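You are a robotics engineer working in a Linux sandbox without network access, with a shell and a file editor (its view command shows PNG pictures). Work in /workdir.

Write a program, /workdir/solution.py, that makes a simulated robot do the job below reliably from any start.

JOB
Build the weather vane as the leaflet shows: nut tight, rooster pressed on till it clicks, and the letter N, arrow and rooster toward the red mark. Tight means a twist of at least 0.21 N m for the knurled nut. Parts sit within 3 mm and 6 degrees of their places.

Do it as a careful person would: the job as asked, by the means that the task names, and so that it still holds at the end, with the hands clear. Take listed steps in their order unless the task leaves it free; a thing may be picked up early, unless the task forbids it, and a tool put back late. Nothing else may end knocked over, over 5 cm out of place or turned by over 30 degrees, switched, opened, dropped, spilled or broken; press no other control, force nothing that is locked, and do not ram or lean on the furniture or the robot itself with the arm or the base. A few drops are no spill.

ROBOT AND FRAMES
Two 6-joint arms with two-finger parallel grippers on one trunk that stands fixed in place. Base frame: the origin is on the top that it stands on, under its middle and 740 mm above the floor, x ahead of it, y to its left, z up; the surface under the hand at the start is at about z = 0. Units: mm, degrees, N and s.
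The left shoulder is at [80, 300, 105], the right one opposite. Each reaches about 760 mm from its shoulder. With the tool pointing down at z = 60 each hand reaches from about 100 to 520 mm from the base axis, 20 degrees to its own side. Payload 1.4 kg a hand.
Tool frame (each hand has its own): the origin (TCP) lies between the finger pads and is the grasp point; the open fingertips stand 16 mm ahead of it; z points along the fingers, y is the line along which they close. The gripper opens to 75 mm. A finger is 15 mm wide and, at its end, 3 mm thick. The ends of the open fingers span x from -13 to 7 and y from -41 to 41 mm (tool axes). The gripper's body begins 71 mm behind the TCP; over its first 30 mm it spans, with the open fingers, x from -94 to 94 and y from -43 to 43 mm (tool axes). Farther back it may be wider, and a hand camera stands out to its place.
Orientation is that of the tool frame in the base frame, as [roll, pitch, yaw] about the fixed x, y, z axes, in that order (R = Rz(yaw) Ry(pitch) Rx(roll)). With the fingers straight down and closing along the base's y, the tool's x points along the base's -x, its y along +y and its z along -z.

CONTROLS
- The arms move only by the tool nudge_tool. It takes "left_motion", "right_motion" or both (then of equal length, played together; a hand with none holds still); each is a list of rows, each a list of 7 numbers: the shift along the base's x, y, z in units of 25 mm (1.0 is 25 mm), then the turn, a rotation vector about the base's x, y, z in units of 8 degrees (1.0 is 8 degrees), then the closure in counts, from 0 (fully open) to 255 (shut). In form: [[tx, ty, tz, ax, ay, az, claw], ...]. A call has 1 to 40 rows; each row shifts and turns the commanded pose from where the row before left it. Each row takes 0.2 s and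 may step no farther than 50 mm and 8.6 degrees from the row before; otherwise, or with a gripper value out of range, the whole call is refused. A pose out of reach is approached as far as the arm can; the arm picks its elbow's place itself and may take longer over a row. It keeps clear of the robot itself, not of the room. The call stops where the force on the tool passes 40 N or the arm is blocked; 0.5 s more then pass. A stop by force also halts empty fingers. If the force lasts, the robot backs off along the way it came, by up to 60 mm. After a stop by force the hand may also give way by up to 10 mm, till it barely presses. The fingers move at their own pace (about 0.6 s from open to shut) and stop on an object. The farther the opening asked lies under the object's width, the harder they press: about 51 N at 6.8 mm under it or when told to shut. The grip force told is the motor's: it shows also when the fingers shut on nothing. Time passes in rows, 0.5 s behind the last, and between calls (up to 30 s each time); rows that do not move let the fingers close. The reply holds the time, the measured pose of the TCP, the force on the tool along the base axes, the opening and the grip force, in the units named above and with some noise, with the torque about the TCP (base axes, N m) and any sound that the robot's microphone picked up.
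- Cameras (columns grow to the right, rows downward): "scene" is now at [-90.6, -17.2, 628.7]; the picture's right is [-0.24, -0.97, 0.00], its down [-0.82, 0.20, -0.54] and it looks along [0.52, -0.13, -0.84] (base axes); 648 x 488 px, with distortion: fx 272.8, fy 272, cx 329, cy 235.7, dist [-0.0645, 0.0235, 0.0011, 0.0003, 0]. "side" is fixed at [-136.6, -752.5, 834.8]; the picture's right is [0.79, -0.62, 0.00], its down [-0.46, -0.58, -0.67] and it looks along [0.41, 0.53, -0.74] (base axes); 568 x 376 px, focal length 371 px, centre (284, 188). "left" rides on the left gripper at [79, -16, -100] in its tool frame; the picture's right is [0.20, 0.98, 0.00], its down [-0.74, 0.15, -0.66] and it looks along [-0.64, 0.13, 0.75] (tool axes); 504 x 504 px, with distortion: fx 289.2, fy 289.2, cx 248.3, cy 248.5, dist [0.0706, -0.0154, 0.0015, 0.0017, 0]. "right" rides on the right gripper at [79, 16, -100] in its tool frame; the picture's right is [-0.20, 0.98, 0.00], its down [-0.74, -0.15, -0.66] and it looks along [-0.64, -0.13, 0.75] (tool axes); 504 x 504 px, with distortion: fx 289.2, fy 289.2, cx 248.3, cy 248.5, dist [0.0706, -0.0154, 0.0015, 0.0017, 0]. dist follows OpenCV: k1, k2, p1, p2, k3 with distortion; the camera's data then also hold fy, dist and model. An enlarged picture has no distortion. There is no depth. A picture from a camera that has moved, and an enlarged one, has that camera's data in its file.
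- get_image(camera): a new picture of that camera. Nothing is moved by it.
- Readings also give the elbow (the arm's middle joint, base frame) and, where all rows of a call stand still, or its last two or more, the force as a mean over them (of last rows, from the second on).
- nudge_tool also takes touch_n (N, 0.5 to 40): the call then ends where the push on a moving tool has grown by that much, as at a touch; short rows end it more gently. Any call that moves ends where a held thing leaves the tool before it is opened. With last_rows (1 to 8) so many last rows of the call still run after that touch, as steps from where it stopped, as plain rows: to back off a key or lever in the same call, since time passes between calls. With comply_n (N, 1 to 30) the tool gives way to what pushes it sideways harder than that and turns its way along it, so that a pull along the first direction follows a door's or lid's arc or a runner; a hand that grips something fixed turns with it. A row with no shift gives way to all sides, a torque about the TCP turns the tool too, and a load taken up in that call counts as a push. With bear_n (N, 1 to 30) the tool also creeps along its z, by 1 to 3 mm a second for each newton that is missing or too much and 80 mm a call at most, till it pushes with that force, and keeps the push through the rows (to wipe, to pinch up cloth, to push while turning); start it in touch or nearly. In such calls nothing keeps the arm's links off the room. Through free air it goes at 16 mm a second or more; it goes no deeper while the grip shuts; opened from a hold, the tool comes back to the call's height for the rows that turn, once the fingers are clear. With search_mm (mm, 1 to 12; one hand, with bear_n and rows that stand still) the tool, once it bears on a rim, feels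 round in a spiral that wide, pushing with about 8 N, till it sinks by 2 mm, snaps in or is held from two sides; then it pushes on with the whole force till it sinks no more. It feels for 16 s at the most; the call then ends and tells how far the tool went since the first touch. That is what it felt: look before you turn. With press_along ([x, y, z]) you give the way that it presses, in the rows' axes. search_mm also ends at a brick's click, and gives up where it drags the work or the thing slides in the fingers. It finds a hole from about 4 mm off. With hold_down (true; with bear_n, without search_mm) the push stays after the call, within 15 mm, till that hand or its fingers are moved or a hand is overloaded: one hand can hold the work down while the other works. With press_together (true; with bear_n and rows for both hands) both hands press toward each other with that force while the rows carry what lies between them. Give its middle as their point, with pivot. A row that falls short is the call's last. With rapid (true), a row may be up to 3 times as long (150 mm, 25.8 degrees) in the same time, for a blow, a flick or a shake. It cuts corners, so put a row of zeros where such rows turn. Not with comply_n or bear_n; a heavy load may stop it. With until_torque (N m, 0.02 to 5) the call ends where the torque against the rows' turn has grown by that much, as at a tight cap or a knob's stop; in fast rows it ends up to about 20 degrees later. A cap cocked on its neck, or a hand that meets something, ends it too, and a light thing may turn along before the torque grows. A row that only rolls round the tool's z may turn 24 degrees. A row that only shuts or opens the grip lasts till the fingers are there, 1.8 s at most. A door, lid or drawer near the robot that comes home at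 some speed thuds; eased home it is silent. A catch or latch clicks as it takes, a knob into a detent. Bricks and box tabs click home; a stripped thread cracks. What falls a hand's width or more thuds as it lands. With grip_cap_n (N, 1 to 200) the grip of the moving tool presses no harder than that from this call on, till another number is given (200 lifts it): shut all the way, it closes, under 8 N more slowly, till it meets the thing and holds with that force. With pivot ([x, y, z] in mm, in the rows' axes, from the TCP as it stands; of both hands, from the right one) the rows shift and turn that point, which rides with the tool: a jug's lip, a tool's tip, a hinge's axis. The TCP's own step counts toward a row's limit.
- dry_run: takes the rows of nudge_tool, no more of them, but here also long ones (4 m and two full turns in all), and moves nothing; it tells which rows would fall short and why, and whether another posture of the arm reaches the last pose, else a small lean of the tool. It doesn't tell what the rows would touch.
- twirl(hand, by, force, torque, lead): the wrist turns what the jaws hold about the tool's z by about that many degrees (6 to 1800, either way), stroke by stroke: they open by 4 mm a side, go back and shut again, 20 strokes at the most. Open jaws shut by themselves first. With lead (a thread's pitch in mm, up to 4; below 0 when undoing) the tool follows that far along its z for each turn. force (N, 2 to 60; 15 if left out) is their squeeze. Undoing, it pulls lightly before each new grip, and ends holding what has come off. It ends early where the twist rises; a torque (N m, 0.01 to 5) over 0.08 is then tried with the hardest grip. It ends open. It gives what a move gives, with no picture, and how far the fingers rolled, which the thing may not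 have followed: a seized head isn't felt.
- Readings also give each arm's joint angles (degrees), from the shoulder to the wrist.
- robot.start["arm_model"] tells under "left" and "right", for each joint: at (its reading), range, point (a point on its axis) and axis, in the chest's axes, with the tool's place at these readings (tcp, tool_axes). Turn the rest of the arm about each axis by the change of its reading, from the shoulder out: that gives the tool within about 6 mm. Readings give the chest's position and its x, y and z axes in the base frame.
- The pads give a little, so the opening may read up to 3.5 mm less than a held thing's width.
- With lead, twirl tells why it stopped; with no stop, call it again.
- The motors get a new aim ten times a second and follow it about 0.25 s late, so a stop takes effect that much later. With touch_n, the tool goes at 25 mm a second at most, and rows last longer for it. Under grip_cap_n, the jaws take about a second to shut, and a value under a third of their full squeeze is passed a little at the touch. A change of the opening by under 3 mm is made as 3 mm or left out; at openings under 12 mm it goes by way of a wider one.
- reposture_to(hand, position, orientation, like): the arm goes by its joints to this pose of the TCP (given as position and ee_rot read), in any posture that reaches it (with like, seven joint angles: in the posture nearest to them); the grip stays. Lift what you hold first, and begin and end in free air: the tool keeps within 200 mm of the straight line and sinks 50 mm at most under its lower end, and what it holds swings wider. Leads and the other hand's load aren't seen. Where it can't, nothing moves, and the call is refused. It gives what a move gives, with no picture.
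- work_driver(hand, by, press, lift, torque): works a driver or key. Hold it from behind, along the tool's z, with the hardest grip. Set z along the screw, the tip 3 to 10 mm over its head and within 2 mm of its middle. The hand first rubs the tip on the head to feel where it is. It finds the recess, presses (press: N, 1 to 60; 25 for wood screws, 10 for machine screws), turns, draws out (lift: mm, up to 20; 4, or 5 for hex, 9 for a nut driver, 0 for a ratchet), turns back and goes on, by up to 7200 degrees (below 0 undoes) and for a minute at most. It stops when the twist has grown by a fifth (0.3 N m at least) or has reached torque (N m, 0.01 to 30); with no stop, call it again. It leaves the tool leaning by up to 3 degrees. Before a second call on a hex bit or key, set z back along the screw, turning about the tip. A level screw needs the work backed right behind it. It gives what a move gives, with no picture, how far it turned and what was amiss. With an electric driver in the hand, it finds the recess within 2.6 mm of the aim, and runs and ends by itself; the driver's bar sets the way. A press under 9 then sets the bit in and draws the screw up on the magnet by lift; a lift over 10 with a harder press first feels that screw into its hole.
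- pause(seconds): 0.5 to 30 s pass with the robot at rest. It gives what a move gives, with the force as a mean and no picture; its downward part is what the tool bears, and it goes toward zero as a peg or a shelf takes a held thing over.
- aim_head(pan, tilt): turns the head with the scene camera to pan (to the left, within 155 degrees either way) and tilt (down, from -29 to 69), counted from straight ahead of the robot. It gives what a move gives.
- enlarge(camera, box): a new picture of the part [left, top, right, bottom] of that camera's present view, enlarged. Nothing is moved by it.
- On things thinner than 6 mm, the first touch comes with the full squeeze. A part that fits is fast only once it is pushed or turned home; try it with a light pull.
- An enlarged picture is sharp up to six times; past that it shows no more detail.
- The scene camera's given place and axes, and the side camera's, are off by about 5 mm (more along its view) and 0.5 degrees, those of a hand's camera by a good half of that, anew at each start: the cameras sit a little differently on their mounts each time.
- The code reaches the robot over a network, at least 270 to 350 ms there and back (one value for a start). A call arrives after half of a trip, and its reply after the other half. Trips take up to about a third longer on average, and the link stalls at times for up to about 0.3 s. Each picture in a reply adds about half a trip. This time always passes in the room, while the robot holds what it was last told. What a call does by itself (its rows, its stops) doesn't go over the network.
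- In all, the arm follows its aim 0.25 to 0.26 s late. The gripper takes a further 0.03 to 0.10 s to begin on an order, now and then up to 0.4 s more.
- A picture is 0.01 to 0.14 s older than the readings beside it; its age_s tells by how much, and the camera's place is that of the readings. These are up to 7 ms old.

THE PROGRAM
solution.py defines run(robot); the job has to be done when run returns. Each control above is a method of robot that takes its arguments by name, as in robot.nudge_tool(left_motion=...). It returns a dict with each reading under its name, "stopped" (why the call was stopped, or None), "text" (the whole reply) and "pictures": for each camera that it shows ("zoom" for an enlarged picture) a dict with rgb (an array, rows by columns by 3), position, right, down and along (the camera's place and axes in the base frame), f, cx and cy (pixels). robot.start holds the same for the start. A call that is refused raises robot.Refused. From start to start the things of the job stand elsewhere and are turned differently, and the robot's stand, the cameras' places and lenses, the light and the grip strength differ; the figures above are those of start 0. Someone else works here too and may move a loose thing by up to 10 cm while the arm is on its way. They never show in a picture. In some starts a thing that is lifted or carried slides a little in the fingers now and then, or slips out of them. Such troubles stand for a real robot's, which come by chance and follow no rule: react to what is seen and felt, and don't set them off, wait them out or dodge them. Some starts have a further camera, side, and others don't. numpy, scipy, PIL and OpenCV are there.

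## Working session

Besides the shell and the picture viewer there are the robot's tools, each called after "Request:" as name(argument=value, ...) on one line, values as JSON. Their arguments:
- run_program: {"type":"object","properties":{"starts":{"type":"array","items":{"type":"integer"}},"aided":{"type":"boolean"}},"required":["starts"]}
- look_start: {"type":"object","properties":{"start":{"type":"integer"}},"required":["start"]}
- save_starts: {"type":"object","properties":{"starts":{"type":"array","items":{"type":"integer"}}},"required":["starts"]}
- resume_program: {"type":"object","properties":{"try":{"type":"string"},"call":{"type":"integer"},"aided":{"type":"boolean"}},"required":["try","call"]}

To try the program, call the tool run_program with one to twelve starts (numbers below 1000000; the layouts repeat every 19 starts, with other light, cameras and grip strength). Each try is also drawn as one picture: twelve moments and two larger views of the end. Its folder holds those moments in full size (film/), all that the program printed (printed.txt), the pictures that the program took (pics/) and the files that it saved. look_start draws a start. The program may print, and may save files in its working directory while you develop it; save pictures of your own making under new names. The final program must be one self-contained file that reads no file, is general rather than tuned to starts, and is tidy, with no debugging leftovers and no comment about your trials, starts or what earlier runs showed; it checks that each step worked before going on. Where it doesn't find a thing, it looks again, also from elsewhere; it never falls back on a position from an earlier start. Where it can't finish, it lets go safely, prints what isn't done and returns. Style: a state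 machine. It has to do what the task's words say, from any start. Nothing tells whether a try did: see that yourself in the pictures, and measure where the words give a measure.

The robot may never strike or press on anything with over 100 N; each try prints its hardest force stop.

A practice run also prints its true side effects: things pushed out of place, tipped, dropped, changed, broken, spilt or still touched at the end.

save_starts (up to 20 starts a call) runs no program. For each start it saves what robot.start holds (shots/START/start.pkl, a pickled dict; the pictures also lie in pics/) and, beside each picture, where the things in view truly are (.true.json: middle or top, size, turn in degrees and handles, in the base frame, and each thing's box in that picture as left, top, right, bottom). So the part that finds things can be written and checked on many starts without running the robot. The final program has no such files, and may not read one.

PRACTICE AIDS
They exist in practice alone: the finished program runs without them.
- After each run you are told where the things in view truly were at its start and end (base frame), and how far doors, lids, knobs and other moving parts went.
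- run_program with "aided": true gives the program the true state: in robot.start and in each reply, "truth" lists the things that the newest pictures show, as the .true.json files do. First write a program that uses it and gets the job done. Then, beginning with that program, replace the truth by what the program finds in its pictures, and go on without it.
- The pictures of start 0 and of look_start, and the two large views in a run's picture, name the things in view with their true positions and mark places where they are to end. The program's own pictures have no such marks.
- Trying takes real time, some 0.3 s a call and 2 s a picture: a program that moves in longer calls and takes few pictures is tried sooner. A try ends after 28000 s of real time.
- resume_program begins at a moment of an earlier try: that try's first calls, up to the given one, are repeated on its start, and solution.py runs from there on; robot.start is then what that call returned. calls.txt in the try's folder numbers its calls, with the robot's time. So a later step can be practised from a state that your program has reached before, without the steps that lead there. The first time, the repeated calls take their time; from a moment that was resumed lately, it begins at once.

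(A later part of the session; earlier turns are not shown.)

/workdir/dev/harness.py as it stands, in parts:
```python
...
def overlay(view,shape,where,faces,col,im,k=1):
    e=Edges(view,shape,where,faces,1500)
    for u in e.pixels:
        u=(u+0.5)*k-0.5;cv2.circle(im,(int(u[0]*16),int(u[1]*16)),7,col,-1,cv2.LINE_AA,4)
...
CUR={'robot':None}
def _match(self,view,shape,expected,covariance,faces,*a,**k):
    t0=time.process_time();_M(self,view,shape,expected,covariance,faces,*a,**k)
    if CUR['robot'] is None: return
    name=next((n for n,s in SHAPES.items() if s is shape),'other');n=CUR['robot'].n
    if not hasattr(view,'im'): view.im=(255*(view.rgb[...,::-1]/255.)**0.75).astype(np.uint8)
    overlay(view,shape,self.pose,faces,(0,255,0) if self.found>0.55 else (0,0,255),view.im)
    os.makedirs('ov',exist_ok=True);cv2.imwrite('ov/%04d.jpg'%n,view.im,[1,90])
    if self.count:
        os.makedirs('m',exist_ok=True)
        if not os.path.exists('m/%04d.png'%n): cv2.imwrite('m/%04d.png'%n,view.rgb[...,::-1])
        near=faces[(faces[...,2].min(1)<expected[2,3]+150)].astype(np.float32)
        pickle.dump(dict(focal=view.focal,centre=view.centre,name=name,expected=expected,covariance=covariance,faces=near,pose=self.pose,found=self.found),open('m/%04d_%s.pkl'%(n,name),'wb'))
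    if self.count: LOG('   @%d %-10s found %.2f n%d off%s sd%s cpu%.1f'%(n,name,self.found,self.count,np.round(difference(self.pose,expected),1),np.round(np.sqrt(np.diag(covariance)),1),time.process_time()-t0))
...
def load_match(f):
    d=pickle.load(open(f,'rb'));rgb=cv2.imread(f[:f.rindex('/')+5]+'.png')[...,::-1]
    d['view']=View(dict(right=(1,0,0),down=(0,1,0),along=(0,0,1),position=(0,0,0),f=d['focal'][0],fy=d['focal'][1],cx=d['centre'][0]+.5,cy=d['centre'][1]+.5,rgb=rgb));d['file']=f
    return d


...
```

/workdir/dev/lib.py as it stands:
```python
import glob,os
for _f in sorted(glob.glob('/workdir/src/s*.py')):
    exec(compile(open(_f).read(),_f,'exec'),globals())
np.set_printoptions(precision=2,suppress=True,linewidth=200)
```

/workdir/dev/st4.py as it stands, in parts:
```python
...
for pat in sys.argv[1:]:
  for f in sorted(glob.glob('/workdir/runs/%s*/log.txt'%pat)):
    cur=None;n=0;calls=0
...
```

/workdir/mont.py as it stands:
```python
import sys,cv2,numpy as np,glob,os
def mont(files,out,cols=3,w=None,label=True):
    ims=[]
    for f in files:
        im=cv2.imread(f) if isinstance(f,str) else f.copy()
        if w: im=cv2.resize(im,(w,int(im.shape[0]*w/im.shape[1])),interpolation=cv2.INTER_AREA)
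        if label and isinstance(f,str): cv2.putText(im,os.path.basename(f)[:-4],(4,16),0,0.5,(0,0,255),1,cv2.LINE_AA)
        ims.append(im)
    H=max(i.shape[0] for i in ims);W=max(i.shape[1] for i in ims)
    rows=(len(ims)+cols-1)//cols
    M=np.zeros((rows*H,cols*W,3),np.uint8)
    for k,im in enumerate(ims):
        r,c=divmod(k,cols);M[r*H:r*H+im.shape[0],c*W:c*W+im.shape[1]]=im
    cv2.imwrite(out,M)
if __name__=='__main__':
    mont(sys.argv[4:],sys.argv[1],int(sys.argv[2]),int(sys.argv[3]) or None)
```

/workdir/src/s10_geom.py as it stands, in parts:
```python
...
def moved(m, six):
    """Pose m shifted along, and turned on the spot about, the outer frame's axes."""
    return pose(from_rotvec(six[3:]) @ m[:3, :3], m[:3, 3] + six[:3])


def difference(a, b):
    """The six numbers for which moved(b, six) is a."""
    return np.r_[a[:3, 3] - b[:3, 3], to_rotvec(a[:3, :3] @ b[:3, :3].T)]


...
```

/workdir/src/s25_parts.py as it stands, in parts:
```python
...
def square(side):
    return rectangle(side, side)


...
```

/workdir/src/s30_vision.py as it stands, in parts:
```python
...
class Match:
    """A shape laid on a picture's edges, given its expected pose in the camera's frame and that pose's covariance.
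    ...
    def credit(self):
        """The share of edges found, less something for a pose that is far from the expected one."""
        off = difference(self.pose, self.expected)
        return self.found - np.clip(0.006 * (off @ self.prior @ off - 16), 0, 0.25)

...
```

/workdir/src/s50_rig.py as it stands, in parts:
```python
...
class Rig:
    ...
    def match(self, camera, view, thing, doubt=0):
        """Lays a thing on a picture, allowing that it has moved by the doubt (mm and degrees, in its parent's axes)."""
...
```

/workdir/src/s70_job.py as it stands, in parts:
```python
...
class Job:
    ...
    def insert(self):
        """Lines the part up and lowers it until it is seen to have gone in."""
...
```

View /workdir/v/a.png

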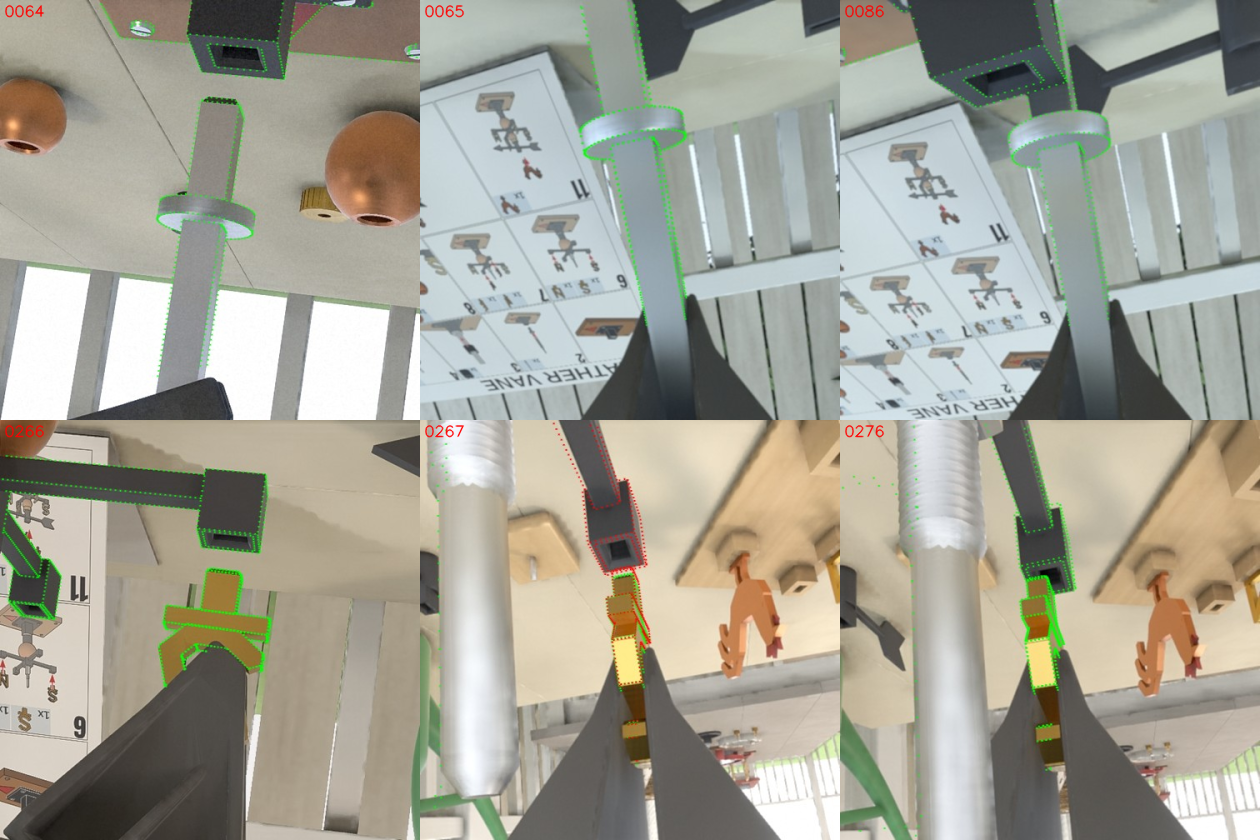

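```bash
cd /workdir && cat > /tmp/a.py <<'E'
import sys;sys.path.insert(0,'/workdir/dev')
from harness import *
np.set_printoptions(precision=1,suppress=True)
ims=[]
for n in (267,276):
  for name in ('mast','cross'):
    d=load_match('/workdir/runs/041_start113/m/%04d_%s.pkl'%(n,name))
    ex=d['expected']
    # doubt as a camera motion about the held part
    best=None
    for dx in (-8,-4,0,4,8):
      e2=moved(ex,np.array([dx,0,0,0,0,0.]))
      m=lib.Match(d['view'],SHAPES[name],e2,np.diag(np.square([4,4,4,2.5,2.5,2.5])),d['faces'].astype(float))
      print(n,name,dx,'%.2f'%m.found,m.count,difference(m.pose,ex),ex[:3,3])
      if best is None or (m.found-.5)*m.count>(best.found-.5)*best.count: best=m
    im=d['view'].rgb[...,::-1].copy();overlay(d['view'],SHAPES[name],best.pose,d['faces'].astype(float),(0,255,0),im);overlay(d['view'],SHAPES[name],ex,d['faces'].astype(float),(0,0,255),im)
    cv2.imwrite('/workdir/v/t_%d_%s.png'%(n,name),im)
E
python3 /tmp/a.py; python3 mont.py v/a.png 2 500 v/t_267_mast.png v/t_267_cross.png v/t_276_mast.png v/t_276_cross.png
```

```text
267 mast -8 0.00 0 [-8.  0.  0.  0.  0.  0.] [ -36.8 -162.1   75.3]
267 mast -4 0.00 0 [-4.  0.  0.  0.  0.  0.] [ -36.8 -162.1   75.3]
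267 mast 0 0.88 78 [ 3.9 -1.6 -1.8  1.8 -0.2  0.2] [ -36.8 -162.1   75.3]
267 mast 4 0.87 77 [ 3.8 -1.7 -1.9  1.8 -0.2  0.2] [ -36.8 -162.1   75.3]
267 mast 8 0.70 82 [ 3.3  1.3 -1.   1.4 -0.2 -0.1] [ -36.8 -162.1   75.3]
267 cross -8 0.76 188 [ 4.6 -0.3  3.3 -0.6  0.2  0.3] [-29.  -84.7  53.2]
267 cross -4 0.75 187 [ 4.6 -0.3  3.2 -0.6  0.1  0.2] [-29.  -84.7  53.2]
267 cross 0 0.74 187 [ 4.6 -0.2  3.3 -0.6  0.1  0.2] [-29.  -84.7  53.2]
267 cross 4 0.76 188 [ 4.7 -0.1  3.2 -0.4  0.1  0.3] [-29.  -84.7  53.2]
267 cross 8 0.75 187 [ 4.7  0.1  2.9 -0.5 -0.   0. ] [-29.  -84.7  53.2]
276 mast -8 0.00 0 [-8.  0.  0.  0.  0.  0.] [ -32.1 -155.3   75.5]
276 mast -4 0.33 128 [-16.5  -7.4  13.5   2.2 -17.    1.1] [ -32.1 -155.3   75.5]
276 mast 0 0.70 53 [-5.  -5.8 -4.5  3.4 -0.9 -1. ] [ -32.1 -155.3   75.5]
276 mast 4 0.91 76 [ 6.6 -3.4  1.3  1.8  0.   0.8] [ -32.1 -155.3   75.5]
276 mast 8 0.52 101 [ 20.2 -13.4  11.9   4.3  -0.8   4.9] [ -32.1 -155.3   75.5]
276 cross -8 0.63 158 [ 7.4  7.9 -5.2  1.6 -1.8 -2. ] [-24.1 -81.4  55.6]
276 cross -4 0.44 136 [  3.4   0.4 -17.6  -2.4   0.4  -0.9] [-24.1 -81.4  55.6]
276 cross 0 0.66 158 [ 7.7  8.6 -4.7  2.3 -2.  -1.8] [-24.1 -81.4  55.6]
276 cross 4 0.71 161 [ 8.2  9.7 -4.3  3.3 -2.3 -1.7] [-24.1 -81.4  55.6]
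276 cross 8 0.69 161 [ 8.2 10.  -4.5  3.4 -2.4 -1.8] [-24.1 -81.4  55.6]
```

View /workdir/v/a.png

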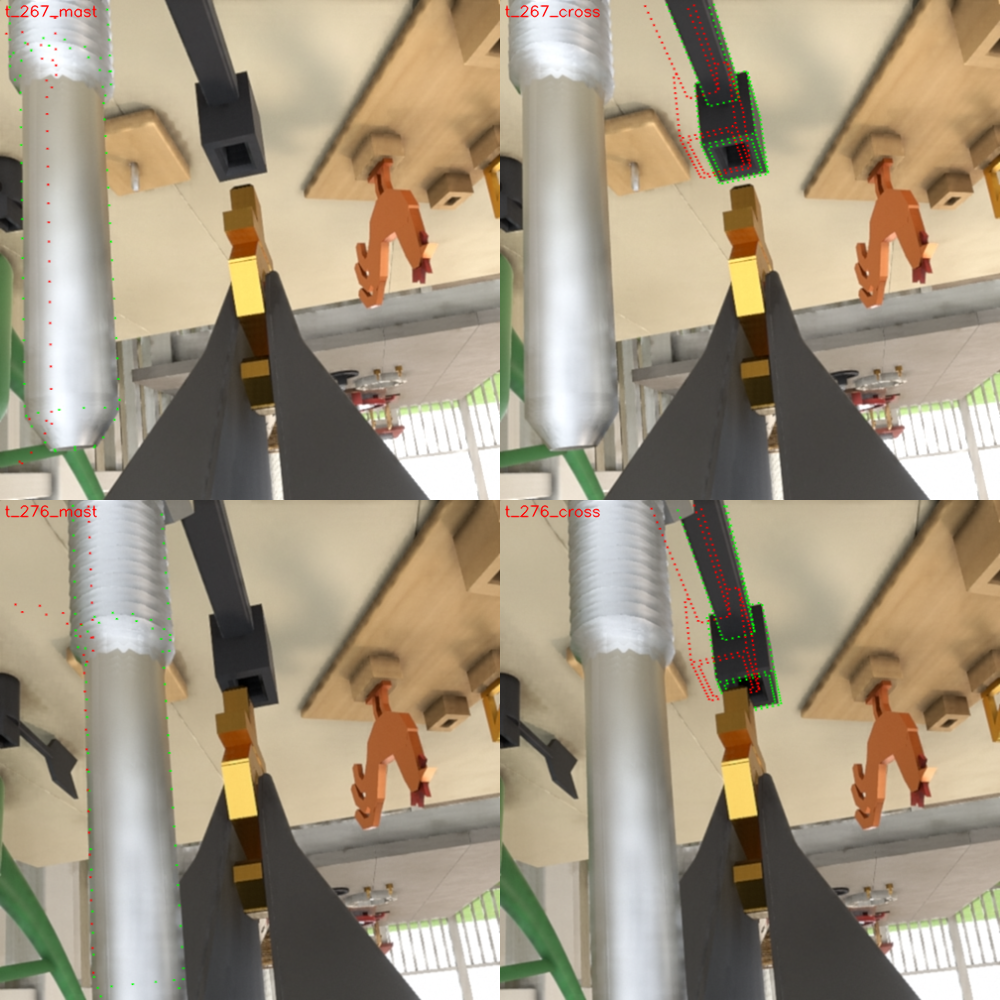

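```bash
cd /workdir && cat > /tmp/a.py <<'E'
import sys;sys.path.insert(0,'/workdir/dev')
from harness import *
import glob,collections
np.set_printoptions(precision=1,suppress=True)
res=[]
for r in sorted(glob.glob('/workdir/runs/041*')):
  last={}
  for l in open(r+'/log.txt'):
    m=re.match(r' @(\d+) (.*?) found ([\d.]+) n(\d+) off\[(.*?)\] sd\[(.*?)\]',l)
    if m: last.setdefault((int(m[1]),m[2]),[]).append((float(m[3]),int(m[4])))
  for (n,name),v in last.items():
    if len(v)==1 and v[0][0]<0.65 and v[0][1]>=60 and name in SHAPES and n>60: res.append((r,n,name,v[0]))
print(len(res),collections.Counter(x[2] for x in res))
rng=np.random.default_rng(0);out=[]
for k in rng.permutation(len(res))[:260]:
    r,n,name,v=res[k]
    try: d=load_match('%s/m/%04d_%s.pkl'%(r,n,name))
    except Exception as e: continue
    m=lib.Match(d['view'],SHAPES[name],d['expected'],d['covariance']+np.diag(np.square([3,3,3,.6,.6,.6])),d['faces'].astype(float))
    gain=m.found*min(m.count/v[1]/0.85,1)-v[0]
    if gain>max(0.08,16/v[1]) and m.credit()>0.55:
        print(r[-8:],n,name,v,'-> %.2f %d'%(m.found,m.count),difference(m.pose,d['expected']))
        im=d['view'].rgb[...,::-1].copy();overlay(d['view'],SHAPES[name],m.pose,d['faces'].astype(float),(0,255,0),im)
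        cv2.imwrite('/workdir/v/w_%s_%d_%s.png'%(r[-3:],n,name.replace(' ','')),im)
E
rm -f v/w_*; python3 /tmp/a.py
```

```text
260 Counter({'mast': 122, 'cross': 48, 'W': 21, 'nut': 21, 'base': 16, 'rooster': 12, 'sleeve': 8, 'N': 5, 'S': 2, 'small ball': 2, 'large ball': 1, 'E': 1, 'holder': 1})
start111 209 mast (0.39, 104) -> 0.76 103 [ 2.7  0.7  1.6 -0.1  0.3 -1. ]
start109 265 cross (0.27, 224) -> 0.91 209 [-0.2 -0.3  1.3 -1.1  0.4 -3.9]
start113 322 mast (0.51, 76) -> 0.81 113 [10.4  0.1 12.8 -1.   2.4  1.6]
start113 303 cross (0.16, 183) -> 0.80 156 [ 8.9  2.3 -0.5 -0.1 -1.  -0.3]
start113 606 cross (0.4, 91) -> 0.79 160 [-1.3 -0.6 -1.5  0.4 -1.6 -0.7]
start113 325 mast (0.34, 139) -> 0.85 151 [10.9  2.   2.2  1.3 -0.3  1.4]
start113 307 cross (0.18, 188) -> 0.80 158 [ 8.3  2.3  0.1  0.1 -1.2 -0.5]
start109 97 mast (0.32, 230) -> 0.85 237 [-0.8 -1.2  1.3  1.   0.6  1.3]
start113 272 cross (0.55, 187) -> 0.78 186 [ 4.6  0.9  1.3 -0.4 -0.5 -0. ]
start111 201 mast (0.49, 116) -> 0.73 112 [ 3.7 -0.5  4.   0.2  0.1 -1.8]
start109 334 cross (0.2, 211) -> 0.89 210 [-2.4  3.3  2.  -0.5 -0.9 -4.6]
start108 391 base (0.55, 240) -> 0.64 242 [ 0.3  0.2 -2.7  1.3 -0.3  1.2]
start113 299 cross (0.11, 189) -> 0.80 184 [ 8.8  2.2  1.   0.  -0.7 -0.1]
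start106 189 mast (0.38, 228) -> 0.90 229 [-0.1 -1.5  1.   0.4 -0.5 -1.6]
start109 409 cross (0.26, 222) -> 0.86 206 [-1.4  0.5 -0.8 -0.6 -0.7 -3.9]
start108 160 mast (0.64, 231) -> 0.89 233 [-0.6 -2.2  2.9  1.2  0.3 -1.3]
start111 196 mast (0.33, 197) -> 0.77 199 [ 3.6 -1.4  5.8  0.3  0.2 -2.2]
start108 296 mast (0.53, 137) -> 0.67 131 [-1.1  0.8  5.5  0.7  0.3  0.5]
start110 84 mast (0.43, 107) -> 0.59 108 [ 0.2 -2.8  5.8  0.6  0.5  1.5]
start111 187 mast (0.29, 117) -> 0.68 79 [ 2.7  0.2 -0.6 -0.2  0.4 -1.7]
start109 413 cross (0.24, 218) -> 0.81 204 [-2.2  1.3 -1.4 -0.5 -0.8 -3.6]
start113 559 rooster (0.61, 160) -> 0.74 161 [-0.4 -0.6  1.6 -2.   1.8 -2.3]
start113 280 cross (0.14, 175) -> 0.67 157 [ 7.1  3.7 -2.7  0.4 -0.9 -0.8]
start111 138 mast (0.46, 141) -> 0.74 138 [ 6.2  2.3  2.3  0.4  0.1 -1.1]
start113 267 cross (0.36, 186) -> 0.80 187 [ 4.8  0.1  3.1 -0.2  0.   0.3]
start113 311 mast (0.57, 69) -> 0.91 73 [ 8.8 -0.3 -0.3  0.8  0.1  1.3]
start113 356 cross (0.21, 184) -> 0.80 160 [ 8.1  2.2 -0.1 -0.1 -0.9 -0.3]
start109 410 cross (0.63, 382) -> 0.71 384 [-0.2 -0.5  1.5  1.8 -0.  -0.2]
start113 352 mast (0.53, 65) -> 0.88 81 [11.6  0.6  2.8  0.9  0.2  2.5]
start111 194 mast (0.15, 92) -> 0.65 55 [ 3.1  0.9 -1.4  0.   0.1 -1.7]
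start113 276 cross (0.55, 181) -> 0.73 160 [ 6.9  5.  -2.2  0.1 -1.2 -1. ]
start111 218 mast (0.31, 141) -> 0.79 145 [ 2.8 -1.3  5.4  0.2  0.1 -1. ]
start106 356 mast (0.56, 69) -> 0.90 55 [ 0.2 -3.7  2.6  0.1  0.1  0.2]
start111 189 mast (0.25, 205) -> 0.77 209 [ 3.8 -1.5  6.2  0.3  0.5 -2.1]
start109 273 cross (0.31, 214) -> 0.89 208 [-2.2  0.3 -0.3 -0.2 -0.3 -2.9]
start113 319 cross (0.15, 187) -> 0.79 161 [ 8.4  1.7  1.  -0.  -1.1 -0.3]
start113 347 cross (0.22, 187) -> 0.80 161 [ 8.5  3.  -0.3  0.1 -1.1 -0.3]
start111 109 mast (0.36, 229) -> 0.92 228 [-0.3 -2.   4.2  0.2  0.2 -2.3]
start106 258 large ball (0.5, 75) -> 0.79 76 [ 1.2 -1.5  1.1 -1.6 -0.5  0.8]
start113 316 cross (0.18, 183) -> 0.80 159 [ 9.   3.  -0.4  0.3 -1.3 -0.5]
start113 171 mast (0.61, 162) -> 0.74 160 [ 0.5  3.2  1.2  0.1 -1.1  0.1]
start113 307 mast (0.51, 70) -> 0.88 76 [ 9.3 -1.5  1.3  0.9  0.1  1.3]
start113 338 cross (0.15, 183) -> 0.78 158 [ 8.1  2.4 -0.1  0.  -0.6 -0.3]
start106 179 mast (0.62, 229) -> 0.81 231 [-0.2 -1.4  1.7  0.7 -0.9 -0.5]
start111 213 mast (0.31, 139) -> 0.73 130 [ 2.8  0.9  1.7 -0.2  0.1 -1. ]
start113 609 cross (0.56, 144) -> 0.78 155 [-0.8  0.2 -3.8  0.8 -1.2 -0.3]
start111 105 mast (0.3, 138) -> 0.68 137 [-0.6  0.8  3.5  0.3 -0.4  1.5]
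start112 286 rooster (0.52, 185) -> 0.65 184 [ 0.   0.4 -2.   0.5  1.1 -2.3]
start101 147 mast (0.56, 140) -> 0.74 147 [ 0.  -1.   6.6  0.4  0.1  0.1]
start113 295 cross (0.41, 184) -> 0.84 184 [ 7.9  2.1  1.4  0.3 -0.7  0.2]
start113 303 mast (0.53, 84) -> 0.82 72 [10.  -0.4 -0.7  0.8  0.1  1.1]
start109 337 cross (0.63, 518) -> 0.76 535 [-1.4  1.6  4.7  0.2 -4.4 -3.7]
start111 100 mast (0.3, 134) -> 0.67 136 [-0.3  2.   1.3  0.3 -0.3  1.4]
start113 240 mast (0.61, 152) -> 0.77 152 [ 1.4  2.   1.5  0.2 -1.2  0.3]
start109 766 nut (0.53, 144) -> 0.69 144 [ 0.9 -0.2 -2.3  1.1 -0.   0.3]
start109 380 cross (0.26, 223) -> 0.85 209 [-1.7  1.  -0.8 -0.7 -0.8 -3.5]
start111 128 mast (0.53, 88) -> 0.80 99 [ 2.1 -3.8 12.2  0.4  0.3 -2.4]
start113 319 mast (0.61, 78) -> 0.87 76 [10.9 -0.9  2.1  0.7  0.2  2. ]
start112 209 rooster (0.57, 150) -> 0.78 151 [-0.4 -0.1  0.6  0.4  2.1 -2.2]
start113 289 cross (0.21, 189) -> 0.72 158 [ 8.7  6.5 -4.8  0.3 -1.3 -0.8]
start110 127 sleeve (0.32, 109) -> 0.95 77 [-1.2 -1.2 -5.3  0.3  0.   0.9]
start108 647 W (0.48, 261) -> 0.61 281 [-0.2  1.7 -2.3 -0.4 -2.9  0.3]
start110 89 mast (0.16, 152) -> 0.85 138 [ 0.3 -0.2  4.6 -0.  -0.1 -2.5]
start108 188 mast (0.61, 156) -> 0.76 157 [-1.8 -3.1  5.9  0.1 -0.2 -0.1]
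start111 193 mast (0.44, 129) -> 0.78 131 [ 3.5 -2.2  7.   0.9 -0.  -2.4]
start109 329 cross (0.18, 224) -> 0.85 206 [ 0.   1.3 -2.6 -1.1 -0.7 -5.1]
start113 342 cross (0.23, 184) -> 0.84 161 [ 9.   3.4 -0.5  0.2 -1.1 -0.6]
start111 146 mast (0.09, 132) -> 0.78 129 [ 2.1 -2.3  4.6  0.4  0.4 -3.1]
start110 152 mast (0.59, 141) -> 0.75 142 [ 1.4  1.4  1.8  0.6  0.9 -0.1]
start113 316 mast (0.57, 62) -> 0.84 80 [ 9.9 -1.1  3.6  0.5  0.2  1.7]
start111 204 mast (0.31, 197) -> 0.79 198 [ 3.5 -0.3  4.3  0.   0.3 -1.7]
start111 202 mast (0.19, 71) -> 0.66 55 [ 2.2 -3.1  2.8  0.   1.6 -1.4]
start113 333 cross (0.29, 212) -> 0.63 210 [ 8.2  2.1  0.3 -0.  -1.3 -0.7]
start113 244 mast (0.57, 140) -> 0.71 142 [-0.7  2.   3.2  0.2 -0.4  0.3]
start108 389 base (0.57, 305) -> 0.68 304 [ 0.   0.8 -1.2 -1.3  1.   0.6]
start113 352 cross (0.2, 187) -> 0.82 160 [ 8.   2.1  0.1  0.1 -1.1 -0.4]
start113 330 cross (0.15, 188) -> 0.83 161 [ 9.9  5.2 -2.4  0.1 -1.6 -1.3]
start109 269 cross (0.34, 224) -> 0.88 206 [-0.9  0.  -0.2 -0.   0.1 -3.4]
start101 229 cross (0.63, 287) -> 0.79 281 [ 0.1 -2.3 -0.5  0.3 -0.3 -0.1]
start113 322 cross (0.37, 189) -> 0.70 177 [ 8.8  2.4  0.8  0.4 -1.5 -0.4]
start113 311 cross (0.19, 187) -> 0.82 159 [ 8.1  2.2  0.6 -0.  -1.2 -0.5]
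start112 180 mast (0.57, 128) -> 0.75 137 [-1.6 -5.7 12.3  1.2  0.8 -0.2]
start109 376 cross (0.31, 224) -> 0.86 211 [-1.1  0.1 -0.1 -1.2 -0.3 -3.8]
```

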